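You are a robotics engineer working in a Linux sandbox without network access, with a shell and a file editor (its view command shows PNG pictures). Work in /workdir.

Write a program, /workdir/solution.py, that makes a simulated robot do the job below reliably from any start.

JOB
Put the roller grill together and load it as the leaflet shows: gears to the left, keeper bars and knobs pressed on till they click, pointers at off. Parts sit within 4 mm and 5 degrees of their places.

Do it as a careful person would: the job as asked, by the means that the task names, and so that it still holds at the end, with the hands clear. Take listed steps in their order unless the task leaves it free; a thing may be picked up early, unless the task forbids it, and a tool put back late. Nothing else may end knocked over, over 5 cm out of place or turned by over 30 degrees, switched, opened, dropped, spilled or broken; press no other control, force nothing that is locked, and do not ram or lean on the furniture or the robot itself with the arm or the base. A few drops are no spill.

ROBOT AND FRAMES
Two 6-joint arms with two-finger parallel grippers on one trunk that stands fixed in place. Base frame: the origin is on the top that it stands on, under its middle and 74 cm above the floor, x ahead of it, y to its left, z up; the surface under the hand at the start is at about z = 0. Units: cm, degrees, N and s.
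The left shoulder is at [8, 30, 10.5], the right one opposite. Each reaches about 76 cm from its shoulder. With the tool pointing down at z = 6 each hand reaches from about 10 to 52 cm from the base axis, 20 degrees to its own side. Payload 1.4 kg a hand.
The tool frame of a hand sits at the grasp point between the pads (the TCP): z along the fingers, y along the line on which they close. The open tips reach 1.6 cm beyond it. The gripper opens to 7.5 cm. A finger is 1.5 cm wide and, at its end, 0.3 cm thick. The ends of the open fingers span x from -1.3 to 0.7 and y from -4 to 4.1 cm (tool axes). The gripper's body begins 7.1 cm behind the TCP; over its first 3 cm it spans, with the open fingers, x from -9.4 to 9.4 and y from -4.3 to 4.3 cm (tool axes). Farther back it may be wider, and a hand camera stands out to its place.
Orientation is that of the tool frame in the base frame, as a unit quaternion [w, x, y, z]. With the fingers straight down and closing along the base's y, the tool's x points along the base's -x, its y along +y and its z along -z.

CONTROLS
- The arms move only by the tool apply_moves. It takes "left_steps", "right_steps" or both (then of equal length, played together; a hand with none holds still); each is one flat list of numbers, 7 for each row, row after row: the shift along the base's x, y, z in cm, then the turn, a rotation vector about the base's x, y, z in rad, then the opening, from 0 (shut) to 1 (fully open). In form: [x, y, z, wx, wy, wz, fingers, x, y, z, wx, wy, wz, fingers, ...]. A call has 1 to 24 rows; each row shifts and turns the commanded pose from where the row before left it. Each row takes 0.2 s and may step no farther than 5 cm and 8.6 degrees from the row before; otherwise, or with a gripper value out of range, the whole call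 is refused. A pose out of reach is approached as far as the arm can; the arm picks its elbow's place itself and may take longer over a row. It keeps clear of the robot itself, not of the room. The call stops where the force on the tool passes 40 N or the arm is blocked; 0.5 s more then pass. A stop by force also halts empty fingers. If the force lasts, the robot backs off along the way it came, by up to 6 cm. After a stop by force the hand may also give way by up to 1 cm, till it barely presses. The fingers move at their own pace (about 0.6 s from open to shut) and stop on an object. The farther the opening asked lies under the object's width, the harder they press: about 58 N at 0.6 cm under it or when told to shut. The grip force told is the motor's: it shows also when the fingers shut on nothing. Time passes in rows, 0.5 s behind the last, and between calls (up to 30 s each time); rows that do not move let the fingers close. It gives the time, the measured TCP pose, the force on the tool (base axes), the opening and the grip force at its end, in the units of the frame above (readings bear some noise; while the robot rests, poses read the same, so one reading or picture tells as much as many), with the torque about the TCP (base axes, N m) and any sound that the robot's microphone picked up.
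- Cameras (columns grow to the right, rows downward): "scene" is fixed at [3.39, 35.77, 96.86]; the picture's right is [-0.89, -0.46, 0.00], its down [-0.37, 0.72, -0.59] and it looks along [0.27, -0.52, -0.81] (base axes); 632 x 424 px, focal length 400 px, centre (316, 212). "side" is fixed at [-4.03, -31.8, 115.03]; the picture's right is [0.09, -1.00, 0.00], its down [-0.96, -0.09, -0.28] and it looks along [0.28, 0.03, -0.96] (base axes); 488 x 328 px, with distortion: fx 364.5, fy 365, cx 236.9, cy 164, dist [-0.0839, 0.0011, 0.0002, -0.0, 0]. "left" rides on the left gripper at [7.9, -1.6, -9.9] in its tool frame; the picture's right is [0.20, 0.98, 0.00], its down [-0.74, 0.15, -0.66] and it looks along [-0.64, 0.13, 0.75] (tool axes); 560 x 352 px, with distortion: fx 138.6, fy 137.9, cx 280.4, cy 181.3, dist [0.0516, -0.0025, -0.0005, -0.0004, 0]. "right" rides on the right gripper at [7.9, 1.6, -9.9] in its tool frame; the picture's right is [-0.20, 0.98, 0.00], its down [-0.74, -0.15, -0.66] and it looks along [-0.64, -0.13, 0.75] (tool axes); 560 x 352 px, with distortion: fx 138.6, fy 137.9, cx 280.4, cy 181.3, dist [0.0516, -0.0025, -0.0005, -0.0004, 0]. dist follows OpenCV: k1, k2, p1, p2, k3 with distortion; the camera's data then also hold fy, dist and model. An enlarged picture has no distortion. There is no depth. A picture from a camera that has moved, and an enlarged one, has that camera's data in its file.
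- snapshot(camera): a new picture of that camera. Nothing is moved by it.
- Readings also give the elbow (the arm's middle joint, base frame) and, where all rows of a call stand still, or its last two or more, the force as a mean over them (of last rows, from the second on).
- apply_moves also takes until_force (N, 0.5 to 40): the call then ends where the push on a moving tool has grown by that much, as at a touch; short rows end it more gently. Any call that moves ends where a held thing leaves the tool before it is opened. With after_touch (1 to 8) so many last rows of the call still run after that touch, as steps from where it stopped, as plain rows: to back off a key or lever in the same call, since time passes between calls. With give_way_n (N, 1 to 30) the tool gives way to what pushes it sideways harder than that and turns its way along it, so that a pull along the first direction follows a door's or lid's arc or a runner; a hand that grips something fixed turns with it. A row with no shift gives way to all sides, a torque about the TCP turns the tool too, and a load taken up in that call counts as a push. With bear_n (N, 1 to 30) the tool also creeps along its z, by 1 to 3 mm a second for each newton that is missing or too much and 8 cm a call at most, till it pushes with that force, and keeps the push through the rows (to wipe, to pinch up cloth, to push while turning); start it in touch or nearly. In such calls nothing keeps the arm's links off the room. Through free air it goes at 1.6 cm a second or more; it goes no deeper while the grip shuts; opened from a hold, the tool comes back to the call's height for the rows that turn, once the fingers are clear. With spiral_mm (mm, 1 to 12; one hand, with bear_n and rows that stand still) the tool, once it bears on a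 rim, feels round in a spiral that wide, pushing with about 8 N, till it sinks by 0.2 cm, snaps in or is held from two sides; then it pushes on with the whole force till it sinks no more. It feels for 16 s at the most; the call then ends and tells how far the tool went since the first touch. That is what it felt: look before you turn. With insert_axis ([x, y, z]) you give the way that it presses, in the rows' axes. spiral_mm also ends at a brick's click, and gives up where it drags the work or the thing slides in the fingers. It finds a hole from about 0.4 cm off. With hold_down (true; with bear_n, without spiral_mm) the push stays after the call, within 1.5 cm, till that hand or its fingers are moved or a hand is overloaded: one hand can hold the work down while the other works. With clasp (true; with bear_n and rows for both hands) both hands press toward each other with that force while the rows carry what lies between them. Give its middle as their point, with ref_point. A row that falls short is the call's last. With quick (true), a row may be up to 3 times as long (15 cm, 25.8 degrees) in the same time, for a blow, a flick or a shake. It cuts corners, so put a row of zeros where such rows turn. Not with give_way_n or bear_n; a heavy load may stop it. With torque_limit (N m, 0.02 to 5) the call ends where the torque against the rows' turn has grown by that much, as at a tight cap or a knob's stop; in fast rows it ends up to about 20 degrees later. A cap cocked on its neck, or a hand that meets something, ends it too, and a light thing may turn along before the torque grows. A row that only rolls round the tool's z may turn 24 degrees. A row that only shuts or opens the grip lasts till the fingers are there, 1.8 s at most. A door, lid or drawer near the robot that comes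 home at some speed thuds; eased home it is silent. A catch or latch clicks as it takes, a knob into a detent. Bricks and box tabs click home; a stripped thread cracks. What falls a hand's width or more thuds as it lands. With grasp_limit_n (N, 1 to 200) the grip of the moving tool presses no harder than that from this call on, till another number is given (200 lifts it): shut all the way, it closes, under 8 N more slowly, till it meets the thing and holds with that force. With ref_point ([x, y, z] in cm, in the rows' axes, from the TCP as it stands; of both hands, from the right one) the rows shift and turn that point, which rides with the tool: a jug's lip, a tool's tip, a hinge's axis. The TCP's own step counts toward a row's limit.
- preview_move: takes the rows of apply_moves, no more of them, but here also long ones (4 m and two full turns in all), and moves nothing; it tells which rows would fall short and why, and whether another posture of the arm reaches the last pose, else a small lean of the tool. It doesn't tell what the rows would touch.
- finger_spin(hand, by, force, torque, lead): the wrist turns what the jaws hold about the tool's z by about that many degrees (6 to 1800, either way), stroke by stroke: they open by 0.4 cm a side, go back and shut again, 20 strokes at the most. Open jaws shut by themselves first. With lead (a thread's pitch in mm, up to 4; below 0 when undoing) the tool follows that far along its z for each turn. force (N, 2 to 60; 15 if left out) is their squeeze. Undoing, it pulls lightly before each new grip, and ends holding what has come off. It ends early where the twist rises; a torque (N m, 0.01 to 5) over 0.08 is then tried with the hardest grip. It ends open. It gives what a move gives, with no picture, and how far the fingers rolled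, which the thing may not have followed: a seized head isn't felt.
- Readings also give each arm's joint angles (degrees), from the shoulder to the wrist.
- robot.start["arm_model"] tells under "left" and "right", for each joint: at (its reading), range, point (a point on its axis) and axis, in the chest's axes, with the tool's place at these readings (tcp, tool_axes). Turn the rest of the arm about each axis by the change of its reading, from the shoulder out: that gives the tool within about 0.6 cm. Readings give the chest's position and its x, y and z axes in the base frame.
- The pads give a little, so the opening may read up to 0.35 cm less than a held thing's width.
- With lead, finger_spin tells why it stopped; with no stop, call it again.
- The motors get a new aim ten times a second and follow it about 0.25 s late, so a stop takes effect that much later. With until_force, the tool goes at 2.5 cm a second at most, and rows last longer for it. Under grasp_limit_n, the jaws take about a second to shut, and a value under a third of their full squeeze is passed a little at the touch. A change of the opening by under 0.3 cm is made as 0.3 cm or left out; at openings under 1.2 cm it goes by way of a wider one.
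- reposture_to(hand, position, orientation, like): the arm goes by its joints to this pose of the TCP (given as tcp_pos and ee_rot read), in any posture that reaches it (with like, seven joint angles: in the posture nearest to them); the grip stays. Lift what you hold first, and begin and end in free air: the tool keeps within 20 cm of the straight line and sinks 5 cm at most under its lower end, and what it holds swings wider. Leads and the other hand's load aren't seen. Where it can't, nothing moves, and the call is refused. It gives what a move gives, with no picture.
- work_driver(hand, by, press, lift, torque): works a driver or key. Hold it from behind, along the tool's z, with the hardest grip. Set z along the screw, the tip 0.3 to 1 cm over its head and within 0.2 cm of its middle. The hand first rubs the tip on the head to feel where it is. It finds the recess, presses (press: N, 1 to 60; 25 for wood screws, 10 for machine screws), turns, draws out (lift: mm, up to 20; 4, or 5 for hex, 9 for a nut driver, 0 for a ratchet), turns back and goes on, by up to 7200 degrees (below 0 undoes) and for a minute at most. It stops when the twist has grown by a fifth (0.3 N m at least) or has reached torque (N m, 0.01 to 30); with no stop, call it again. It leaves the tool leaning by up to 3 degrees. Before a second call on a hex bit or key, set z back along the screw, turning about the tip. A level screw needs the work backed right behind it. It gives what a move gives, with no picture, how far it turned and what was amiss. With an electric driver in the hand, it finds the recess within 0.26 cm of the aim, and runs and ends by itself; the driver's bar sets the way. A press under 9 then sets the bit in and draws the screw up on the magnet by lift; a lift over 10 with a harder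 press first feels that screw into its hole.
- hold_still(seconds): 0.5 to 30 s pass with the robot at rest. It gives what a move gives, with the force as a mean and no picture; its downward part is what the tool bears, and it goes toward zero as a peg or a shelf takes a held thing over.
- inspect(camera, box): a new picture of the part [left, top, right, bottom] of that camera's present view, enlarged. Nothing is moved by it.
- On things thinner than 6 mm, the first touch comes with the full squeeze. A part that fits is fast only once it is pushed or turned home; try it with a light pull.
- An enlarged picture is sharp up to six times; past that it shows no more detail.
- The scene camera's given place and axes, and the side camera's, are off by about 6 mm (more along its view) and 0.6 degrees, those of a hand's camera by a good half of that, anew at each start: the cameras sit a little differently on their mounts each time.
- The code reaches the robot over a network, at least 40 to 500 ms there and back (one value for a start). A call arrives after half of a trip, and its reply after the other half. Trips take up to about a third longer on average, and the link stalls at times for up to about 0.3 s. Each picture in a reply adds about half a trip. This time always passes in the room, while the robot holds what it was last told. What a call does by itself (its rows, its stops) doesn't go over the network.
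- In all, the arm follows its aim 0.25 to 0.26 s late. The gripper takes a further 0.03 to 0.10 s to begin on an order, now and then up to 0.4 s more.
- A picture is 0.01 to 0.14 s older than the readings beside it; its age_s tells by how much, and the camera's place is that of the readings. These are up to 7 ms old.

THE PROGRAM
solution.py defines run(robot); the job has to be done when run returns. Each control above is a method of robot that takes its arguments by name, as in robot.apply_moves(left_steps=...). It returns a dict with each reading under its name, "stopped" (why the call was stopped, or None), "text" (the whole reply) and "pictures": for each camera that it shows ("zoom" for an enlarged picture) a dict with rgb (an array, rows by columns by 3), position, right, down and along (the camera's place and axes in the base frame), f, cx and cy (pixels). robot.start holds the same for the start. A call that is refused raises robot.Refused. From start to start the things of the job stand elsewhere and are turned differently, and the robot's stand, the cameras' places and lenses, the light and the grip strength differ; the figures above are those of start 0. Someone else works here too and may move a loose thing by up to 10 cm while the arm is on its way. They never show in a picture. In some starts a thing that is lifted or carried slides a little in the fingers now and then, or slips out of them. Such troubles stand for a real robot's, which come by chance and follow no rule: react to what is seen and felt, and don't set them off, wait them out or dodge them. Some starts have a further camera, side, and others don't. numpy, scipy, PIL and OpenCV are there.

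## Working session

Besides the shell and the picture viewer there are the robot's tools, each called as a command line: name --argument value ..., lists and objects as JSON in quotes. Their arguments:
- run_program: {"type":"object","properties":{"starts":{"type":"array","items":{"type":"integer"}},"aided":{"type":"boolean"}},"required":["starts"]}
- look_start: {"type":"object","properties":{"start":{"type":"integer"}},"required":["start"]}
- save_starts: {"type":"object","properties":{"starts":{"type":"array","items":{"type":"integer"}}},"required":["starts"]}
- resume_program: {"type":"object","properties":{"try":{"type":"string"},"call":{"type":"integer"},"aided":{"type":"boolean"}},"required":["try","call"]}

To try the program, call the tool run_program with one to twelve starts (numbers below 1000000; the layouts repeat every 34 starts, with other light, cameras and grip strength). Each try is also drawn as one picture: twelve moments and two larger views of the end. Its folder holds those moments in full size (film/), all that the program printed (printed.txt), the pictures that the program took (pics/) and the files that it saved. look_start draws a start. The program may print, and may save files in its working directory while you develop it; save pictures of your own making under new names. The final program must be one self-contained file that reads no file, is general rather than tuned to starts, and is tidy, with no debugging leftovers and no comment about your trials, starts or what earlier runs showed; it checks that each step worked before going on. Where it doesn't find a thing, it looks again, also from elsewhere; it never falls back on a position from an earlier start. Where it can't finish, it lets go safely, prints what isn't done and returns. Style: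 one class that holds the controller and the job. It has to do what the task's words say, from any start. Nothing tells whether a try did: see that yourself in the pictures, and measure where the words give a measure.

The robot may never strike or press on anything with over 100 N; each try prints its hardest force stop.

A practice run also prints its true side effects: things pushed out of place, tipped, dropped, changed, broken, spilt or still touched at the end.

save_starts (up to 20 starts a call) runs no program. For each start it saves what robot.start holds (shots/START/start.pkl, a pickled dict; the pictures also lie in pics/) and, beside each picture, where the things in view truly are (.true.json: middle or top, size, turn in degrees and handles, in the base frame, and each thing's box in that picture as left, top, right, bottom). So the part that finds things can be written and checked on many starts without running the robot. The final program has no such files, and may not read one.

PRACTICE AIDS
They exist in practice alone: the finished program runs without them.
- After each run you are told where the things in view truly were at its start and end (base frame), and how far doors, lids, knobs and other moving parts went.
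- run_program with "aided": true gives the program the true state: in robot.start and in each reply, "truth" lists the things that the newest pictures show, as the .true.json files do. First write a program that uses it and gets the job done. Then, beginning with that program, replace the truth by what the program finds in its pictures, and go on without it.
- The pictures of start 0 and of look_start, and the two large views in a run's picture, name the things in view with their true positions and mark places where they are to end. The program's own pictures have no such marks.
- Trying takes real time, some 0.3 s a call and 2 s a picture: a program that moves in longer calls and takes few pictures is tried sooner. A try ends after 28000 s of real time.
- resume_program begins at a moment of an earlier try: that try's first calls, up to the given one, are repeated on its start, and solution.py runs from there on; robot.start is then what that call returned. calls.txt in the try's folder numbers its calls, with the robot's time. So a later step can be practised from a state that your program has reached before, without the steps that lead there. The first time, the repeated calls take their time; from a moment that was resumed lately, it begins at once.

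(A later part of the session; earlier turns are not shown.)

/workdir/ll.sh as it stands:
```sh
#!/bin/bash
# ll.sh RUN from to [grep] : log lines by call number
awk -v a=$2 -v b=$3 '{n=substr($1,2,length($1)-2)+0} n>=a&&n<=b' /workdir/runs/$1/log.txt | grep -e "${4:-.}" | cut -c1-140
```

run_program --starts '[375,376,377,379,380,381,386,387,391,394,395,396]'

```text
start 375: the program ran to its end; ended at 1159 s after 744 calls; force stops 0; side effects: none; picture: runs/050_start375/film.png
truly, at the start (base frame, cm): roller grill middle [34.4, 1.0, 5.6], turned -96.0 degrees; drip pan middle [33.0, -26.1, 1.2], turned -87.0 degrees; steel roller middle [22.0, 38.0, 1.4], turned 76.0 degrees; steel roller middle [31.1, 32.4, 2.7], turned -88.0 degrees; steel roller middle [35.9, 32.6, 2.7], turned -88.0 degrees; steel roller middle [40.7, 32.8, 2.7], turned -88.0 degrees; steel roller middle [45.5, 33.0, 2.7], turned -88.0 degrees; bratwurst middle [53.9, -22.4, 2.1], turned -5.0 degrees; bratwurst middle [53.5, -26.8, 2.1], turned -5.0 degrees; bratwurst middle [54.3, -46.6, 1.1], turned 179.0 degrees; bratwurst middle [27.0, -51.9, 1.1], turned -22.0 degrees; keeper bar middle [33.6, -39.9, 0.7], turned -93.0 degrees; dial knob middle [55.8, 35.0, 1.0], turned -147.0 degrees; keeper bar middle [32.5, -44.4, 0.7], turned -90.0 degrees; dial knob middle [63.5, 35.8, 1.0], turned 92.0 degrees; roller rest middle [35.9, 32.6, 1.4], turned -88.0 degrees
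truly, at the end (base frame, cm): roller grill middle [34.4, 1.0, 5.6], turned -96.0 degrees; drip pan middle [33.1, -2.6, 2.4], turned -96.0 degrees; steel roller middle [41.2, -3.8, 7.8], turned -96.0 degrees; steel roller middle [37.6, -3.1, 7.8], turned -97.0 degrees; steel roller middle [34.0, -2.7, 7.8], turned -96.0 degrees; steel roller middle [30.4, -2.3, 7.8], turned -96.0 degrees; steel roller middle [26.8, -1.9, 7.8], turned -96.0 degrees; bratwurst middle [32.2, -2.6, 9.3], turned 84.0 degrees; bratwurst middle [35.8, -3.0, 9.3], turned 83.0 degrees; bratwurst middle [28.6, -2.1, 9.3], turned -96.0 degrees; bratwurst middle [39.4, -3.5, 9.4], turned 83.0 degrees; keeper bar middle [32.8, -13.0, 10.7], turned -97.0 degrees; dial knob middle [41.0, 11.4, 11.0], turned -96.0 degrees; keeper bar middle [35.1, 7.5, 10.7], turned 84.0 degrees; dial knob middle [31.5, 12.4, 11.0], turned -96.0 degrees; roller rest middle [36.0, 32.6, 1.4], turned -88.0 degrees

start 376: the program ran to its end; ended at 1178 s after 739 calls; force stops 0; side effects: none; picture: runs/050_start376/film.png
truly, at the start (base frame, cm): roller grill middle [37.1, 0.0, 5.6], turned -95.0 degrees; drip pan middle [27.0, -28.1, 1.2], turned -90.0 degrees; steel roller middle [25.5, 33.8, 2.7], turned -89.0 degrees; steel roller middle [30.3, 33.8, 2.7], turned -89.0 degrees; steel roller middle [35.1, 33.9, 2.7], turned -89.0 degrees; steel roller middle [39.9, 33.9, 2.7], turned -89.0 degrees; steel roller middle [44.7, 34.0, 2.7], turned -89.0 degrees; bratwurst middle [52.4, -25.1, 2.1], turned -4.0 degrees; bratwurst middle [65.0, -28.0, 1.1], turned -77.0 degrees; bratwurst middle [52.1, -47.8, 1.1], turned -142.0 degrees; bratwurst middle [51.4, -38.2, 2.1],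 turned -4.0 degrees; keeper bar middle [32.5, -39.8, 0.7], turned -90.0 degrees; dial knob middle [54.4, 42.0, 1.0], turned -93.0 degrees; keeper bar middle [33.1, -51.1, 0.7], turned -58.0 degrees; dial knob middle [62.8, 39.5, 1.0], turned -157.0 degrees; roller rest middle [35.1, 33.9, 1.4], turned -89.0 degrees
truly, at the end (base frame, cm): roller grill middle [37.1, 0.0, 5.6], turned -95.0 degrees; drip pan middle [36.1, -3.6, 2.4], turned -95.0 degrees; steel roller middle [33.2, -3.7, 7.8], turned -95.0 degrees; steel roller middle [36.8, -3.8, 7.8], turned -95.0 degrees; steel roller middle [44.0, -4.5, 7.8], turned -95.0 degrees; steel roller middle [40.4, -4.0, 7.8], turned -95.0 degrees; steel roller middle [29.6, -3.4, 7.8], turned -95.0 degrees; bratwurst middle [38.5, -3.9, 9.4], turned 85.0 degrees; bratwurst middle [31.4, -3.3, 9.4], turned 85.0 degrees; bratwurst middle [35.0, -3.6, 9.4], turned -95.0 degrees; bratwurst middle [42.2, -4.3, 9.3], turned 85.0 degrees; keeper bar middle [36.0, -14.0, 10.7], turned -95.0 degrees; dial knob middle [43.4, 10.5, 11.0], turned -95.0 degrees; keeper bar middle [37.7, 6.5, 10.7], turned -95.0 degrees; dial knob middle [33.8, 11.3, 11.0], turned -93.0 degrees; roller rest middle [35.0, 33.9, 1.4], turned -89.0 degrees

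start 377: the program ran to its end; ended at 1192 s after 781 calls; force stops 0; side effects: none; picture: runs/050_start377/film.png
truly, at the start (base frame, cm): roller grill middle [35.7, -18.5, 5.6], turned -91.0 degrees; drip pan middle [18.7, -46.8, 1.2], turned -90.0 degrees; steel roller middle [17.0, 5.0, 1.4], turned 100.0 degrees; steel roller middle [31.2, 13.4, 2.7], turned -81.0 degrees; steel roller middle [36.0, 14.2, 2.7], turned -81.0 degrees; steel roller middle [40.7, 14.9, 2.7], turned -81.0 degrees; steel roller middle [45.5, 15.7, 2.7], turned -81.0 degrees; bratwurst middle [61.9, -42.3, 1.6], turned -179.0 degrees; bratwurst middle [55.0, -67.4, 1.1], turned -41.0 degrees; bratwurst middle [51.5, -51.0, 2.1], turned -3.0 degrees; bratwurst middle [51.3, -55.4, 2.1], turned -3.0 degrees; keeper bar middle [32.3, -62.8, 0.7], turned -92.0 degrees; dial knob middle [55.4, 10.3, 1.0], turned -98.0 degrees; keeper bar middle [29.8, -71.9, 0.7], turned -119.0 degrees; dial knob middle [64.7, 13.9, 1.0], turned -76.0 degrees; roller rest middle [36.0, 14.2, 1.4], turned -81.0 degrees
truly, at the end (base frame, cm): roller grill middle [35.7, -18.5, 5.6], turned -91.0 degrees; drip pan middle [34.8, -22.2, 2.4], turned -91.0 degrees; steel roller middle [42.9, -22.6, 7.8], turned -91.0 degrees; steel roller middle [39.2, -22.2, 7.8], turned -91.0 degrees; steel roller middle [28.4, -22.0, 7.8], turned -91.0 degrees; steel roller middle [32.1, -22.1, 7.8], turned -91.0 degrees; steel roller middle [35.6, -22.2, 7.8], turned -91.0 degrees; bratwurst middle [33.8, -22.2, 9.4], turned -91.0 degrees; bratwurst middle [30.2, -22.1, 9.3], turned 89.0 degrees; bratwurst middle [41.0, -22.3, 9.3], turned 89.0 degrees; bratwurst middle [37.4,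 -22.1, 9.3], turned 89.0 degrees; keeper bar middle [35.8, -12.0, 10.7], turned -91.0 degrees; dial knob middle [41.3, -7.6, 11.0], turned -91.0 degrees; keeper bar middle [35.5, -32.6, 10.7], turned -91.0 degrees; dial knob middle [31.7, -7.4, 11.0], turned -91.0 degrees; sausage board middle [51.6, -49.1, 1.1], turned -3.0 degrees

start 379: the program ran to its end; ended at 1159 s after 784 calls; force stops 0; side effects: none; picture: runs/050_start379/film.png
truly, at the start (base frame, cm): roller grill middle [39.2, -9.4, 5.6], turned -92.0 degrees; drip pan middle [29.0, -37.4, 1.2], turned -97.0 degrees; steel roller middle [13.3, 15.1, 1.4], turned 101.0 degrees; steel roller middle [29.2, 20.3, 2.7], turned -73.0 degrees; steel roller middle [33.8, 21.6, 2.7], turned -73.0 degrees; steel roller middle [38.4, 23.0, 2.7], turned -73.0 degrees; steel roller middle [43.0, 24.4, 2.7], turned -73.0 degrees; bratwurst middle [51.9, -32.1, 2.1], turned 1.0 degrees; bratwurst middle [52.0, -36.5, 2.1], turned 1.0 degrees; bratwurst middle [52.1, -40.9, 2.1], turned 1.0 degrees; bratwurst middle [65.5, -48.1, 1.1], turned -56.0 degrees; keeper bar middle [32.3, -51.5, 0.7], turned -91.0 degrees; dial knob middle [56.3, 20.0, 1.0], turned -71.0 degrees; keeper bar middle [21.3, -59.4, 0.7], turned 66.0 degrees; dial knob middle [62.3, 29.8, 1.0], turned 73.0 degrees; roller rest middle [33.8, 21.6, 1.4], turned -73.0 degrees
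truly, at the end (base frame, cm): roller grill middle [39.2, -9.4, 5.6], turned -92.0 degrees; drip pan middle [38.3, -13.0, 2.4], turned -92.0 degrees; steel roller middle [31.9, -12.8, 7.8], turned -92.0 degrees; steel roller middle [46.3, -13.2, 7.8], turned -92.0 degrees; steel roller middle [39.1, -13.1, 7.8], turned -92.0 degrees; steel roller middle [35.4, -13.1, 7.8], turned -92.0 degrees; steel roller middle [42.7, -13.2, 7.8], turned -92.0 degrees; bratwurst middle [44.5, -13.3, 9.3], turned 88.0 degrees; bratwurst middle [40.9, -13.1, 9.4], turned 88.0 degrees; bratwurst middle [37.3, -13.0, 9.3], turned 88.0 degrees; bratwurst middle [33.6, -12.9, 9.4], turned 88.0 degrees; keeper bar middle [38.8, -23.5, 10.7], turned -92.0 degrees; dial knob middle [44.9, 1.5, 11.0], turned -91.0 degrees; keeper bar middle [39.3, -2.9, 10.7], turned 88.0 degrees; dial knob middle [35.3, 1.7, 11.0], turned -90.0 degrees; sausage board middle [52.0, -38.8, 1.1], turned 1.0 degrees

start 380: the program ran to its end; ended at 1084 s after 755 calls; force stops 0; side effects: none; picture: runs/050_start380/film.png
truly, at the start (base frame, cm): roller grill middle [39.6, -10.5, 5.6], turned -89.0 degrees; drip pan middle [31.6, -36.8, 1.2], turned -90.0 degrees; steel roller middle [8.0, 11.9, 1.4], turned 171.0 degrees; steel roller middle [23.1, 19.1, 2.7], turned -93.0 degrees; steel roller middle [27.9, 18.9, 2.7], turned -93.0 degrees; steel roller middle [32.7, 18.7, 2.7], turned -93.0 degrees; steel roller middle [37.5, 18.4, 2.7], turned -93.0 degrees; bratwurst middle [50.9, -33.2, 2.1], turned 10.0 degrees; bratwurst middle [51.7, -37.5, 2.1], turned 10.0 degrees; bratwurst middle [65.9, -46.8, 1.1], turned -60.0 degrees; bratwurst middle [45.0, -59.4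, 1.1], turned 121.0 degrees; keeper bar middle [32.5, -49.8, 0.7], turned -90.0 degrees; dial knob middle [51.1, 18.4, 1.0], turned -73.0 degrees; keeper bar middle [26.9, -57.6, 0.7], turned -85.0 degrees; dial knob middle [56.6, 24.6, 1.0], turned -56.0 degrees; roller rest middle [27.9, 18.9, 1.4], turned -93.0 degrees
truly, at the end (base frame, cm): roller grill middle [39.6, -10.5, 5.6], turned -89.0 degrees; drip pan middle [39.0, -14.3, 2.4], turned -89.0 degrees; steel roller middle [32.5, -14.6, 7.8], turned -89.0 degrees; steel roller middle [46.9, -14.1, 7.8], turned -89.0 degrees; steel roller middle [43.3, -14.2, 7.8], turned -89.0 degrees; steel roller middle [39.7, -14.2, 7.8], turned -89.0 degrees; steel roller middle [36.1, -14.4, 7.8], turned -89.0 degrees; bratwurst middle [41.5, -14.1, 9.4], turned 91.0 degrees; bratwurst middle [45.1, -14.2, 9.4], turned 91.0 degrees; bratwurst middle [34.3, -14.4, 9.4], turned 91.0 degrees; bratwurst middle [37.9, -14.3, 9.3], turned -89.0 degrees; keeper bar middle [39.5, -4.0, 10.7], turned -89.0 degrees; dial knob middle [44.8, 0.6, 11.0], turned -89.0 degrees; keeper bar middle [39.8, -24.6, 10.7], turned -89.0 degrees; dial knob middle [35.2, 0.4, 11.0], turned -89.0 degrees; sausage board middle [52.1, -39.9, 1.1], turned 10.0 degrees

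start 381: the program ran to its end; ended at 1343 s after 843 calls; force stops 0; side effects: none; picture: runs/050_start381/film.png
truly, at the start (base frame, cm): roller grill middle [35.2, 2.3, 5.6], turned -91.0 degrees; drip pan middle [25.2, -26.8, 1.2], turned -90.0 degrees; steel roller middle [19.0, 37.1, 2.7], turned -114.0 degrees; steel roller middle [23.4, 35.2, 2.7], turned -114.0 degrees; steel roller middle [27.8, 33.3, 2.7], turned -114.0 degrees; steel roller middle [32.2, 31.3, 2.7], turned -114.0 degrees; steel roller middle [36.6, 29.4, 2.7], turned -114.0 degrees; bratwurst middle [46.6, -25.3, 2.1], turned -3.0 degrees; bratwurst middle [51.1, -43.5, 1.4], turned -31.0 degrees; bratwurst middle [46.1, -34.1, 2.1], turned -3.0 degrees; bratwurst middle [59.7, -28.6, 1.1], turned -93.0 degrees; keeper bar middle [27.5, -39.8, 0.7], turned -90.0 degrees; dial knob middle [54.5, 31.4, 1.0], turned -99.0 degrees; keeper bar middle [28.7, -51.1, 0.7], turned 142.0 degrees; dial knob middle [60.4, 39.9, 1.0], turned 69.0 degrees; sausage board middle [46.2, -31.9, 1.1], turned -3.0 degrees
truly, at the end (base frame, cm): roller grill middle [35.2, 2.3, 5.6], turned -91.0 degrees; drip pan middle [34.4, -1.5, 2.4], turned -91.0 degrees; steel roller middle [27.9, -1.2, 7.8], turned -91.0 degrees; steel roller middle [31.5, -1.5, 7.8], turned -91.0 degrees; steel roller middle [42.3, -1.8, 7.8], turned -91.0 degrees; steel roller middle [35.1, -1.5, 7.8], turned -91.0 degrees; steel roller middle [38.7, -1.7, 7.8], turned -91.0 degrees; bratwurst middle [36.9, -1.4, 9.3], turned 89.0 degrees; bratwurst middle [33.3, -1.4, 9.4], turned 89.0 degrees; bratwurst middle [40.5, -1.5, 9.4], turned 89.0 degrees; bratwurst middle [29.7, -1.4, 9.3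], turned -91.0 degrees; keeper bar middle [34.9, -11.8, 10.7], turned -91.0 degrees; dial knob middle [40.8, 13.2, 11.0], turned -90.0 degrees; keeper bar middle [35.3, 8.8, 10.7], turned -91.0 degrees; dial knob middle [31.2, 13.4, 11.0], turned -91.0 degrees; roller rest middle [27.8, 33.3, 1.4], turned -114.0 degrees

start 386: the program ran to its end; ended at 982 s after 693 calls; force stops 0; side effects: none; picture: runs/050_start386/film.png
truly, at the start (base frame, cm): roller grill middle [35.0, -3.9, 5.6], turned -94.0 degrees; drip pan middle [32.7, -33.1, 1.2], turned 89.0 degrees; steel roller middle [18.8, 31.4, 1.4], turned 72.0 degrees; steel roller middle [27.8, 27.4, 2.7], turned -104.0 degrees; steel roller middle [32.4, 26.3, 2.7], turned -104.0 degrees; steel roller middle [37.1, 25.2, 2.7], turned -104.0 degrees; steel roller middle [41.8, 24.0, 2.7], turned -104.0 degrees; bratwurst middle [55.7, -27.9, 2.1], turned 1.0 degrees; bratwurst middle [52.4, -50.3, 1.1], turned 11.0 degrees; bratwurst middle [55.9, -36.7, 2.1], turned 1.0 degrees; bratwurst middle [56.0, -41.1, 2.1], turned 1.0 degrees; keeper bar middle [30.1, -46.5, 0.7], turned -89.0 degrees; dial knob middle [52.4, 25.8, 1.0], turned 159.0 degrees; keeper bar middle [30.3, -55.6, 0.7], turned -72.0 degrees; dial knob middle [64.0, 29.6, 1.0], turned 35.0 degrees; roller rest middle [32.4, 26.3, 1.4], turned -104.0 degrees
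truly, at the end (base frame, cm): roller grill middle [35.0, -3.9, 5.6], turned -94.0 degrees; drip pan middle [34.0, -7.7, 2.4], turned -93.0 degrees; steel roller middle [27.5, -7.4, 7.8], turned -94.0 degrees; steel roller middle [34.7, -7.9, 7.8], turned -94.0 degrees; steel roller middle [38.4, -7.9, 7.8], turned -94.0 degrees; steel roller middle [41.9, -8.3, 7.8], turned -94.0 degrees; steel roller middle [31.1, -7.6, 7.8], turned -94.0 degrees; bratwurst middle [29.3, -7.3, 9.4], turned 86.0 degrees; bratwurst middle [32.9, -7.7, 9.4], turned 86.0 degrees; bratwurst middle [40.1, -8.3, 9.4], turned 86.0 degrees; bratwurst middle [36.5, -8.0, 9.3], turned 86.0 degrees; keeper bar middle [34.0, -18.0, 10.7], turned -94.0 degrees; dial knob middle [41.1, 6.7, 11.0], turned -94.0 degrees; keeper bar middle [35.4, 2.5, 10.7], turned -94.0 degrees; dial knob middle [31.5, 7.3, 11.0], turned -95.0 degrees; roller rest middle [32.3, 26.3, 1.4], turned -103.0 degrees

start 387: the program ran to its end; ended at 1491 s after 820 calls; force stops 0; side effects: none; picture: runs/050_start387/film.png
truly, at the start (base frame, cm): roller grill middle [36.7, -10.2, 5.6], turned -90.0 degrees; drip pan middle [32.8, -37.0, 1.2], turned -91.0 degrees; steel roller middle [21.4, 23.7, 2.7], turned -91.0 degrees; steel roller middle [26.2, 23.6, 2.7], turned -91.0 degrees; steel roller middle [31.0, 23.5, 2.7], turned -91.0 degrees; steel roller middle [35.8, 23.5, 2.7], turned -91.0 degrees; steel roller middle [40.6, 23.4, 2.7], turned -91.0 degrees; bratwurst middle [52.5, -33.9, 2.1], turned 0.0 degrees; bratwurst middle [52.5, -38.3, 2.1], turned 0.0 degrees; bratwurst middle [52.5, -42.7, 2.1], turned 0.0 degrees; bratwurst middle [60.1, -57.5, 1.1], turned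 -16.0 degrees; keeper bar middle [20.8, -49.6, 0.7], turned -92.0 degrees; dial knob middle [63.4, 26.9, 1.0], turned 140.0 degrees; keeper bar middle [18.3, -55.9, 0.7], turned 83.0 degrees; dial knob middle [47.5, 38.4, 1.0], turned -106.0 degrees; roller rest middle [31.0, 23.5, 1.4], turned -91.0 degrees
truly, at the end (base frame, cm): roller grill middle [36.7, -10.2, 5.6], turned -90.0 degrees; drip pan middle [35.9, -14.0, 2.4], turned -90.0 degrees; steel roller middle [43.9, -14.3, 7.8], turned -90.0 degrees; steel roller middle [40.3, -14.1, 7.8], turned -90.0 degrees; steel roller middle [33.0, -14.1, 7.8], turned -90.0 degrees; steel roller middle [36.7, -13.9, 7.8], turned -90.0 degrees; steel roller middle [29.4, -14.0, 7.8], turned -90.0 degrees; bratwurst middle [42.1, -14.0, 9.4], turned 90.0 degrees; bratwurst middle [38.5, -13.9, 9.4], turned 90.0 degrees; bratwurst middle [34.8, -13.8, 9.3], turned 90.0 degrees; bratwurst middle [31.2, -13.9, 9.4], turned 90.0 degrees; keeper bar middle [36.5, -24.3, 10.7], turned -91.0 degrees; dial knob middle [32.5, 0.8, 11.0], turned -90.0 degrees; keeper bar middle [36.7, -3.7, 10.7], turned 89.0 degrees; dial knob middle [42.1, 0.8, 11.0], turned -91.0 degrees; roller rest middle [31.0, 23.5, 1.4], turned -91.0 degrees

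start 391: the program ran to its end; ended at 1331 s after 758 calls; force stops 0; side effects: none; picture: runs/050_start391/film.png
truly, at the start (base frame, cm): roller grill middle [34.5, 0.0, 5.6], turned -88.0 degrees; drip pan middle [29.5, -27.1, 1.2], turned -90.0 degrees; steel roller middle [20.1, 31.2, 1.4], turned 77.0 degrees; steel roller middle [32.3, 33.5, 2.7], turned -86.0 degrees; steel roller middle [37.1, 33.9, 2.7], turned -86.0 degrees; steel roller middle [41.9, 34.2, 2.7], turned -86.0 degrees; steel roller middle [46.7, 34.6, 2.7], turned -86.0 degrees; bratwurst middle [55.1, -22.1, 2.1], turned 0.0 degrees; bratwurst middle [61.6, -44.4, 1.1], turned -135.0 degrees; bratwurst middle [55.1, -30.9, 2.1], turned 0.0 degrees; bratwurst middle [38.9, -53.2, 1.1], turned 148.0 degrees; keeper bar middle [31.9, -39.8, 0.7], turned -96.0 degrees; dial knob middle [53.7, 30.3, 1.0], turned 52.0 degrees; keeper bar middle [32.5, -44.4, 0.7], turned -90.0 degrees; dial knob middle [55.9, 44.6, 1.0], turned -39.0 degrees; roller rest middle [37.1, 33.9, 1.4], turned -86.0 degrees
truly, at the end (base frame, cm): roller grill middle [34.5, 0.0, 5.6], turned -88.0 degrees; drip pan middle [33.8, -3.7, 2.4], turned -88.0 degrees; steel roller middle [27.4, -4.1, 7.8], turned -88.0 degrees; steel roller middle [34.7, -3.9, 7.8], turned -88.0 degrees; steel roller middle [38.3, -3.8, 7.8], turned -88.0 degrees; steel roller middle [41.9, -3.6, 7.8], turned -88.0 degrees; steel roller middle [31.0, -4.0, 7.8], turned -88.0 degrees; bratwurst middle [32.8, -3.8, 9.3], turned 92.0 degrees; bratwurst middle [29.2, -4.2, 9.4], turned -88.0 degrees; bratwurst middle [36.5, -3.9, 9.4], turned 92.0 degrees; bratwurst middle [40.1, -3.7, 9.4], turned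 -88.0 degrees; keeper bar middle [35.0, -14.1, 10.7], turned -88.0 degrees; dial knob middle [39.4, 11.2, 11.0], turned -87.0 degrees; keeper bar middle [34.2, 6.5, 10.7], turned -88.0 degrees; dial knob middle [29.8, 10.8, 11.0], turned -87.0 degrees; roller rest middle [37.1, 33.9, 1.4], turned -86.0 degrees

start 394: the program ran to its end; ended at 1024 s after 780 calls; force stops 0; side effects: none; picture: runs/050_start394/film.png
truly, at the start (base frame, cm): roller grill middle [32.9, -19.6, 5.6], turned -94.0 degrees; drip pan middle [31.6, -46.8, 1.2], turned -90.0 degrees; steel roller middle [16.0, 14.5, 1.4], turned -129.0 degrees; steel roller middle [29.5, 12.0, 2.7], turned -79.0 degrees; steel roller middle [34.2, 12.9, 2.7], turned -79.0 degrees; steel roller middle [39.0, 13.8, 2.7], turned -79.0 degrees; steel roller middle [43.7, 14.7, 2.7], turned -79.0 degrees; bratwurst middle [53.2, -46.5, 2.1], turned 0.0 degrees; bratwurst middle [53.2, -50.9, 2.1], turned 0.0 degrees; bratwurst middle [39.7, -73.7, 1.1], turned 6.0 degrees; bratwurst middle [55.5, -66.2, 1.4], turned -64.0 degrees; keeper bar middle [29.6, -61.0, 0.7], turned -97.0 degrees; dial knob middle [56.0, 13.7, 1.0], turned -58.0 degrees; keeper bar middle [33.4, -65.8, 0.7], turned -91.0 degrees; dial knob middle [64.0, 17.4, 1.0], turned 96.0 degrees; roller rest middle [34.2, 12.9, 1.4], turned -79.0 degrees
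truly, at the end (base frame, cm): roller grill middle [32.9, -19.6, 5.6], turned -94.0 degrees; drip pan middle [31.8, -23.2, 2.4], turned -94.0 degrees; steel roller middle [39.9, -23.9, 7.8], turned -94.0 degrees; steel roller middle [36.3, -23.7, 7.8], turned -94.0 degrees; steel roller middle [32.7, -23.4, 7.8], turned -94.0 degrees; steel roller middle [29.1, -22.9, 7.8], turned -94.0 degrees; steel roller middle [25.5, -22.7, 7.8], turned -94.0 degrees; bratwurst middle [38.1, -23.9, 9.3], turned 86.0 degrees; bratwurst middle [34.5, -23.6, 9.3], turned 86.0 degrees; bratwurst middle [30.9, -23.2, 9.4], turned 86.0 degrees; bratwurst middle [27.3, -22.9, 9.3], turned 86.0 degrees; keeper bar middle [33.4, -13.1, 10.7], turned -94.0 degrees; dial knob middle [39.2, -9.1, 11.0], turned -92.0 degrees; keeper bar middle [31.9, -33.7, 10.7], turned -95.0 degrees; dial knob middle [29.6, -8.3, 11.0], turned -94.0 degrees; sausage board middle [53.1, -53.1, 1.1], turned 0.0 degrees

start 395: the program ran to its end; ended at 1319 s after 808 calls; force stops 0; side effects: none; picture: runs/050_start395/film.png
truly, at the start (base frame, cm): roller grill middle [37.9, -7.6, 5.6], turned -92.0 degrees; drip pan middle [30.9, -36.5, 1.2], turned 89.0 degrees; steel roller middle [16.9, 17.4, 1.4], turned -91.0 degrees; steel roller middle [22.7, 18.4, 1.4], turned -85.0 degrees; steel roller middle [36.7, 23.0, 2.7], turned -91.0 degrees; steel roller middle [41.5, 22.9, 2.7], turned -91.0 degrees; steel roller middle [46.3, 22.8, 2.7], turned -91.0 degrees; bratwurst middle [52.5, -33.9, 2.1], turned 0.0 degrees; bratwurst middle [36.1, -62.9, 1.1], turned -125.0 degrees; bratwurst middle [52.5, -42.7, 2.1], turned 0.0 degrees; bratwurst middle [57.3,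 -56.7, 1.1], turned 180.0 degrees; keeper bar middle [30.9, -49.6, 0.7], turned -92.0 degrees; dial knob middle [60.2, 21.0, 1.0], turned -107.0 degrees; keeper bar middle [28.7, -54.1, 0.7], turned -91.0 degrees; dial knob middle [56.5, 26.8, 1.0], turned -77.0 degrees; roller rest middle [36.7, 23.0, 1.4], turned -91.0 degrees
truly, at the end (base frame, cm): roller grill middle [37.9, -7.6, 5.6], turned -92.0 degrees; drip pan middle [37.1, -11.4, 2.4], turned -92.0 degrees; steel roller middle [45.0, -11.9, 7.8], turned -92.0 degrees; steel roller middle [30.6, -11.2, 7.8], turned -92.0 degrees; steel roller middle [41.4, -11.6, 7.8], turned -92.0 degrees; steel roller middle [37.7, -11.6, 7.8], turned -92.0 degrees; steel roller middle [34.2, -11.3, 7.8], turned -92.0 degrees; bratwurst middle [39.6, -11.5, 9.3], turned 88.0 degrees; bratwurst middle [43.2, -11.7, 9.4], turned 88.0 degrees; bratwurst middle [36.0, -11.3, 9.4], turned 88.0 degrees; bratwurst middle [32.4, -11.1, 9.3], turned -92.0 degrees; keeper bar middle [38.2, -1.1, 10.7], turned -92.0 degrees; dial knob middle [34.2, 3.6, 11.0], turned -93.0 degrees; keeper bar middle [37.4, -21.7, 10.7], turned -92.0 degrees; dial knob middle [43.8, 3.2, 11.0], turned -93.0 degrees; sausage board middle [52.5, -40.7, 1.1], turned 0.0 degrees

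start 396: the program ran to its end; ended at 1594 s after 903 calls; force stops 0; side effects: none; picture: runs/050_start396/film.png
truly, at the start (base frame, cm): roller grill middle [36.4, -7.1, 5.6], turned -90.0 degrees; drip pan middle [35.7, -34.9, 1.2], turned -85.0 degrees; steel roller middle [18.1, 20.2, 2.7], turned -78.0 degrees; steel roller middle [22.8, 21.2, 2.7], turned -78.0 degrees; steel roller middle [27.5, 22.2, 2.7], turned -78.0 degrees; steel roller middle [32.2, 23.2, 2.7], turned -78.0 degrees; steel roller middle [36.9, 24.2, 2.7], turned -78.0 degrees; bratwurst middle [55.6, -36.6, 2.1], turned 9.0 degrees; bratwurst middle [56.3, -41.0, 2.1], turned 9.0 degrees; bratwurst middle [57.0, -45.3, 2.1], turned 9.0 degrees; bratwurst middle [57.4, -55.9, 1.1], turned 175.0 degrees; keeper bar middle [26.4, -50.1, 0.7], turned -81.0 degrees; dial knob middle [50.2, 19.1, 1.0], turned 178.0 degrees; keeper bar middle [38.3, -58.8, 0.7], turned -81.0 degrees; dial knob middle [66.1, 26.3, 1.0], turned 25.0 degrees; roller rest middle [27.5, 22.2, 1.4], turned -78.0 degrees
truly, at the end (base frame, cm): roller grill middle [36.4, -7.1, 5.6], turned -90.0 degrees; drip pan middle [35.7, -10.9, 2.4], turned -90.0 degrees; steel roller middle [43.6, -10.8, 7.8], turned -90.0 degrees; steel roller middle [40.0, -10.8, 7.8], turned -90.0 degrees; steel roller middle [36.4, -11.0, 7.8], turned -90.0 degrees; steel roller middle [29.2, -11.0, 7.8], turned -90.0 degrees; steel roller middle [32.8, -10.9, 7.8], turned -90.0 degrees; bratwurst middle [34.6, -10.9, 9.3], turned 90.0 degrees; bratwurst middle [41.8, -11.1, 9.3], turned 90.0 degrees; bratwurst middle [38.2, -11.0, 9.4], turned 90.0 degrees; bratwurst middle [31.0, -10.9, 9.4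], turned -90.0 degrees; keeper bar middle [36.4, -0.6, 10.7], turned -90.0 degrees; dial knob middle [41.8, 3.9, 11.0], turned -90.0 degrees; keeper bar middle [36.4, -21.2, 10.7], turned -90.0 degrees; dial knob middle [32.2, 3.9, 11.0], turned -89.0 degrees; roller rest middle [27.4, 22.2, 1.4], turned -78.0 degrees
```

```bash
cd /workdir; for d in runs/050_*; do echo == $d; grep -h "SETBACK\|STOP\|GIVEUP\|astray v\|NOTALL\|pop\|out of reach" $d/log.txt | cut -c1-170; done
```

```text
== runs/050_start375
== runs/050_start376
[133] SETBACK in bring : the drip pan isn't where it was seen @ fetch approach sight_loose sight_loose
== runs/050_start377
[410] SETBACK in bring : it can't be found @ fetch approach plan plan
[503] TEXT heard: pop
== runs/050_start379
[200] SETBACK in bring : the roller isn't where it was seen @ fetch grasp sight_loose sight_loose
[574] SETBACK in mount : the knob didn't click @ mount press
[752] SETBACK in mount : the grill isn't where it was seen @ mount present sight_seat sight_seat sight_grill
== runs/050_start380
[171] SETBACK in bring : the roller isn't where it was seen @ fetch grasp sight_loose sight_loose
[386] NOTALLOWED
[457] TEXT heard: pop
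== runs/050_start381
== runs/050_start386
[378] SETBACK in bring : the keeper bar isn't where it was seen @ fetch grasp sight_loose sight_loose
[588] TEXT right hand out of reach, : row 1 (row 1: the arm can't take that pose from this posture; short by 0.0 cm and 3.0 degrees)
== runs/050_start387
[95] SETBACK in bring : the drip pan isn't where it was seen @ fetch grasp sight_loose sight_loose
[453] TEXT heard: pop
[463] SETBACK in bring : the keeper bar isn't where it was seen @ fetch approach sight_loose sight_loose
[528] TEXT heard: pop
== runs/050_start391
[547] SETBACK in bring : the knob isn't where it was seen @ fetch approach sight_loose sight_loose
== runs/050_start394
[401] SETBACK in mount : the keeper bar didn't click @ mount press
== runs/050_start395
[163] SETBACK in bring : the fingers missed the roller @ fetch grasp
[265] SETBACK in bring : the roller isn't where it was seen @ fetch grasp sight_loose sight_loose
== runs/050_start396
[274] SETBACK in bring : the roller isn't where it was seen @ fetch grasp sight_loose sight_loose
[331] astray v70 [32 23 0] [27.89 22.37 2.84 0 0 -78.1]0.77 [32.75 23.43 3.08 0.1 0.1 -78.3]0.74 [23.24 21.39 2.89 -0.2 -0.2 -78.1]0.74 [37.2 24.69 2.81 -0.1 -0.1 -77.9]0
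[712] SETBACK in bring : the knob doesn't sit in its place @ confirm
```

```bash
cd /workdir && ./ll.sh 050_start396 690 760 | grep -v "survey\|FOUND" | cut -c1-125 | head -60; echo; ./ll.sh 050_start379 562 575 | cut -c1-125; echo;  ./ll.sh 050_start394 388 402 | cut -c1-125
```

```text
[691]  v149 grill 0.75/0.48 [0.11 -0.23 -0.12 0.1 0.1 -0.2]
[692]  v150 knob 0.83/1.00 [0.01 -0.15 0.55 -0.7 0.2 -3.3]
[692] CHECK knob [0.01 -0.15 0.55 -0.7 0.2 -3.3]
[699]  v151 grill 0.69/0.90 [0.15 0.04 0 0.1 -0.2 0.1]
[699] GRILL moved [-0.04 0.29 0.12 -0.1 -0.1 0.2]
[706]  v152 grill 0.75/0.83 [0.06 -0.5 0.15 -0.2 -0.5 -0.4]
[707]  v153 knob 0.77/0.84 [-0.01 -0.02 0.24 -0.3 -0.3 -3.8]
[707] CHECK knob [-0.01 -0.02 0.24 -0.3 -0.3 -3.8]
[711]  v154 grill 0.77/0.89 [0.07 0.33 0.18 -0 -0.1 0.2]
[712]  v155 knob 0.82/0.84 [-0.03 -0.07 0.4 0.1 0.1 -3]
[712] CHECK knob [-0.03 -0.07 0.4 0.1 0.1 -3]
[712] SETBACK in bring : the knob doesn't sit in its place @ confirm
[721]  v156 grill 0.73/0.93 [0 0.06 0.07 0.1 -0.3 -0.3]
[721] GRILL moved [-0.21 0.17 -0.18 0 0.1 -0]
[729] PLAN knob left 0.49 [32.8 3.8 11.6 -93]
[733]  v158 first [0.79, 0.79, 0.67, 0.78, 0.78] [-0.01 0.06 -0.63 0 0 -0.8]
[733] PLAN knob left 0.48 [32.9 3.8 10.9 -94]
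[737]  v159 first [0.82, 0.83, 0.82, 0.82, 0.81] [-0.25 0.02 -0.11 0 0 1.1]
[738]   steer 1/0.4 [0.04 0.08 0.07 -0.1 0.1 -0.1] z 15.36 F [2 -2 2] lag [0.3 -1.7 0.7 -1.1 0.8 -1]
[739]  v160 knob 0.79/0.78 [-0.05 0.05 0.2 -0.3 0.3 0.7]
[740]   steer 1/0.2 [0.05 -0.01 0.11 0.2 2.6 0.1] z 13.78 F [0 -0 0] lag [0.3 1.2 0.5 -0.9 0.8 -1.2]
[741]   steer 1/0.3 [0.07 0 -0.1 -0 0.3 -0.2] z 12.83 F [2 -2 2] lag [0.3 -1.9 1.1 -1.6 0.7 -0.9] q [-45 14 -3 62 -0 2]
[742]   steer 1/0.15 [0.02 -0.04 0.13 0.3 1.2 0.3] z 12.03 F [-1 -0 -0] lag [0.3 1.1 0.9 -1.2 -0.7 0.8]
[743]   fingers 0.00 -> 2.98 56.90
[743] MOUNT
[744]   bear 0 True z 12.03 F [-0 -1 1]
[746]  v162 knob 0.77/0.58 [-0 -0.06 -0.02 0.1 -0.3 -1.6]
[746]  v162 knob 0.77/0.57 [0.03 -0.02 -0.06 0.3 -0.5 -1.4]
[746]  v161 grill 0.75/0.61 [-0.13 -0.24 -0.01 -0.4 -0.1 0.1]
[746]  seat [0.08 0.02 0.04 0.3 -0.6 -4.2]
[747]   steer 1/0.12 [-0.05 0.04 0 0.1 0.1 -0.5] z 12.03 F [0 -1 2] lag [0 0 0.1 0 0.9 -1.6]
[749]  v164 knob 0.78/0.56 [0.03 -0.02 -0.01 0.1 0.1 -1.3]
[749]  v164 knob 0.78/0.56 [0.07 0.03 -0.06 0.3 -0.2 -1.2]
[749]  v163 grill 0.75/0.63 [-0.08 0.02 -0.03 -0.1 0.1 -0.1]
[749]  seat [0.09 0.01 0.03 0.8 -0.3 -0.1]
[750]   fingers 4.10 -> 4.09 0.00
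[751]   fingers 4.10 -> 4.09 0.10
[756]  v165 grill 0.77/0.91 [0.34 0.03 0.23 -0.1 0.2 0.2]
[757]  v166 knob 0.79/0.82 [-0.04 -0.06 0.32 -0.2 -0.2 0.5]
[757] CHECK knob [-0.04 -0.06 0.32 -0.2 -0.2 0.5]
[757] PLAN bratwurst right 2.65 [57.2 -41.6 1.5 10]

[565]   steer 4/0.09 [0.11 -0.08 0.03 0.8 -0.1 -0.2] z 12.82 F [2 -0 0] lag [0.2 -1.2 -0.2 1.3 -1.1 1] q [-35 28 -21 80 -35 8
[567]  v128 knob 0.79/0.63 [-0.02 -0.04 -0 0.2 -0.1 -0]
[567]  v128 knob 0.79/0.64 [-0.02 -0.04 -0 0.2 -0.2 -0]
[567]  v127 grill 0.74/0.67 [0.03 -0.09 0.02 0 0 -0.1]
[567]  seat [0.09 -0.01 1.25 0.8 -0.1 -0.1]
[569]   steer 2/0.13 [-0 -0.04 0.44 0.5 0.2 0] z 12.63 F [-1 1 6] lag [0.2 2.9 -0.3 1.3 1.1 -0.1] q [-35 28 -21 80 -35 86]
[571]   steer 2/0.15 [0.09 -0.07 0.94 0.1 0.6 -0.2] z 12.50 F [-3 2 10] lag [0.3 4.4 0.5 0.6 1.2 1.1] q [-35 29 -21 81 -35 86
[572]   bear 8 True z 12.49 F [1 0 14]
[573]   bear 13 True z 12.42 F [2 1 18]
[574]   bear 0 True z 12.70 F [2 -1 2]
[574] SETBACK in mount : the knob didn't click @ mount press

[389]   steer 3/0.09 [0 -0.02 -0.1 -0.1 0.2 -0.1] z 13.19 F [2 2 0] lag [-0.2 -2.2 0.2 -0.7 1.2 -0.8]
[390]  v87 keeper 0.68/0.48 [-0 0.01 -0.01 0.2 -0.3 0.6]
[390]  v87 keeper 0.73/0.47 [-0.24 -0.04 0.72 -0.1 1.6 0.5]
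[390]  v87 grill 0.79/0.49 [-0.03 -0.04 0.02 -0.2 0.3 -0]
[390]  seat [-0.27 -0.06 1.91 -0 1.7 -0.2]
[393]   steer 3/0.09 [0.02 -0.03 0.05 -0.6 0.3 0] z 12.70 F [-2 -0 -1] lag [-0.2 1.2 0.1 1.9 -1 0.7]
[394]  v88 keeper 0.74/0.46 [-0.19 -0.01 -0.01 0.7 -0.3 0.6]
[394]  v88 keeper 0.75/0.46 [-0.21 -0.01 0.02 1.3 0.1 0.9]
[394]  v88 grill 0.79/0.50 [0.21 -0.09 -0.01 -0.2 -0.2 -0]
[394]  seat [-0.11 0.02 1.43 0.3 -1.4 0.2]
[396]   steer 2/0.13 [-0.03 -0.03 -0 0.1 -0.6 0.1] z 11.99 F [-0 2 0] lag [-0.6 1.2 0.7 2 -1.2 0.8] q [31 8 6 69 -3 37]
[398]   steer 2/0.15 [-0.02 -0.06 0.5 -0.2 -0.8 0.1] z 11.80 F [-3 1 8] lag [-0.6 2.8 0.6 2 -1.4 0.9] q [31 9 6 69 -3 37]
[399]   bear 8 True z 11.80 F [0 0 11]
[400]   bear 13 True z 11.76 F [-0 1 17]
[401]   bear 0 True z 11.94 F [0 -0 6]
[401] SETBACK in mount : the keeper bar didn't click @ mount press
```

```bash
cd /workdir && for f in runs/0[345]*/log.txt; do grep -h -B3 -A6 "heard.*pop" $f | grep "heard\|fingers\|bear\|CHECK\|MOUNT" | awk '{printf "%s ", $2=="TEXT"? $4$5$6 : $2 ($2=="fingers"||$2=="bear"?$3:"")} END{if(NR)print ""}' | sed "s|^|$(echo $f | cut -d/ -f2) |"; done | cut -c1-200 | tail -40
```

```text
030_start13 snap bear13 bear0 pop fingers2.60 snap fingers0.00 bear0 fingers2.60 fingers2.60 snap bear18 bear0 pop fingers2.60 snap fingers0.00 bear0 fingers2.60 fingers2.60 
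030_start2 snap bear18 bear0 pop fingers2.60 snap fingers0.00 bear0 fingers2.60 fingers2.60 snap bear18 bear0 pop fingers2.60 snap fingers0.00 bear0 fingers2.60 fingers2.60 
030_start3 snap bear13 bear0 pop fingers2.60 snap fingers0.00 bear0 fingers2.60 fingers2.60 snap bear18 bear0 pop fingers2.60 snap fingers0.00 bear0 fingers2.60 fingers2.60 
030_start6 snap bear18 bear0 pop fingers2.60 snap fingers0.00 bear0 fingers2.60 fingers2.60 
031_start20 snap bear18 bear0 pop fingers2.60 snap fingers0.00 bear0 fingers2.60 fingers2.60 
031_start24 snap bear18 bear0 pop fingers2.60 snap fingers0.00 bear0 fingers2.60 fingers2.60 
031_start25 snap bear13 bear0 pop fingers2.60 snap fingers0.00 bear0 fingers2.60 fingers2.60 
038_start29 snap bear18 bear0 pop fingers2.60 snap fingers0.00 bear0 fingers2.60 fingers2.60 snap bear13 bear0 pop fingers2.60 snap fingers0.00 bear0 fingers2.60 fingers2.60 
038_start30 snap bear18 bear0 pop fingers2.60 snap fingers0.00 bear0 fingers2.60 fingers2.60 
040_start43 bear18 snap bear23 pop bear0 MOUNT 
040_start49 snap bear18 bear0 pop fingers2.60 snap fingers0.00 bear0 fingers2.60 fingers2.60 
040_start50 snap bear13 bear0 pop fingers2.60 snap fingers0.00 bear0 fingers2.60 fingers2.60 
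040_start65 snap bear18 bear0 pop fingers2.60 snap fingers0.00 bear0 fingers2.60 fingers2.60 snap bear13 bear0 pop fingers2.60 snap fingers0.00 bear0 fingers2.60 fingers2.60 
043_start348 snap bear13 bear0 pop fingers2.60 snap fingers0.00 bear0 fingers2.60 fingers2.60 
043_start349 bear13 snap bear18 pop bear0 MOUNT snap bear18 bear0 pop fingers2.60 snap fingers0.00 bear0 fingers2.60 fingers2.60 
043_start356 snap bear13 bear0 pop fingers2.60 snap fingers0.00 bear0 fingers2.60 fingers2.60 
043_start369 snap bear13 bear0 pop fingers2.60 snap fingers0.00 bear0 pop fingers2.60 snap fingers0.00 bear0 fingers2.60 fingers2.60 
044_start356 snap bear18 bear0 pop fingers2.60 snap fingers0.00 bear0 fingers2.60 fingers2.60 
050_start377 snap bear13 bear0 pop fingers2.60 snap fingers0.00 bear0 fingers2.60 fingers2.60 
050_start380 snap bear13 bear0 pop fingers2.60 snap fingers0.00 bear0 fingers2.60 fingers2.60 
050_start387 snap bear18 bear0 pop fingers2.60 snap fingers0.00 bear0 fingers2.60 fingers2.60 snap bear13 bear0 pop fingers2.60 snap fingers0.00 bear0 fingers2.60 fingers2.60 
```

```bash
cd /workdir && for r in 028 030 031 040 043 050; do n=$(ls -d runs/${r}_* | wc -l); echo "$r ($n): $(grep -H "SETBACK in bring.*slipped" runs/${r}_*/log.txt | sed 's/.*start\([0-9]*\).*: the \(.*\) slipped.*@\(.*\)/\1:\2/' | tr '\n' ';')"; done; grep -H "SETBACK in bring.*slipped" runs/0{28,30,31,40,43}_*/log.txt | cut -c6-170
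```

```text
028 (11): 
030 (10): 1:knob;2:drip pan;2:bratwurst;5:bratwurst;
031 (12): 14:keeper bar;15:drip pan;16:drip pan;
040 (10): 48:keeper bar;48:bratwurst;49:drip pan;61:drip pan;61:keeper bar;61:keeper bar;61:bratwurst;
043 (10): 356:bratwurst;
050 (12): 
030_start1/log.txt:[524] SETBACK in bring : the knob slipped out of the fingers @ lay_down steer steer slide drive send
030_start2/log.txt:[154] SETBACK in bring : the drip pan slipped out of the fingers @ lay_down hover travel drive send
030_start2/log.txt:[745] SETBACK in bring : the bratwurst slipped out of the fingers @ 
030_start5/log.txt:[696] SETBACK in bring : the bratwurst slipped out of the fingers @ pick lift drive send
031_start14/log.txt:[467] SETBACK in bring : the keeper bar slipped out of the fingers @ fetch lay_down hover travel drive send
031_start15/log.txt:[166] SETBACK in bring : the drip pan slipped out of the fingers @ 
031_start16/log.txt:[95] SETBACK in bring : the drip pan slipped out of the fingers @ fetch lift drive send
040_start48/log.txt:[458] SETBACK in bring : the keeper bar slipped out of the fingers @ fetch lift drive send
040_start48/log.txt:[749] SETBACK in bring : the bratwurst slipped out of the fingers @ 
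040_start49/log.txt:[130] SETBACK in bring : the drip pan slipped out of the fingers @ 
040_start61/log.txt:[154] SETBACK in bring : the drip pan slipped out of the fingers @ fetch lift drive send
040_start61/log.txt:[492] SETBACK in bring : the keeper bar slipped out of the fingers @ fetch lift drive send
040_start61/log.txt:[515] SETBACK in bring : the keeper bar slipped out of the fingers @ fetch lift drive send
040_start61/log.txt:[785] SETBACK in bring : the bratwurst slipped out of the fingers @ 
043_start356/log.txt:[646] SETBACK in bring : the bratwurst slipped out of the fingers @ fetch lift drive drive send
```

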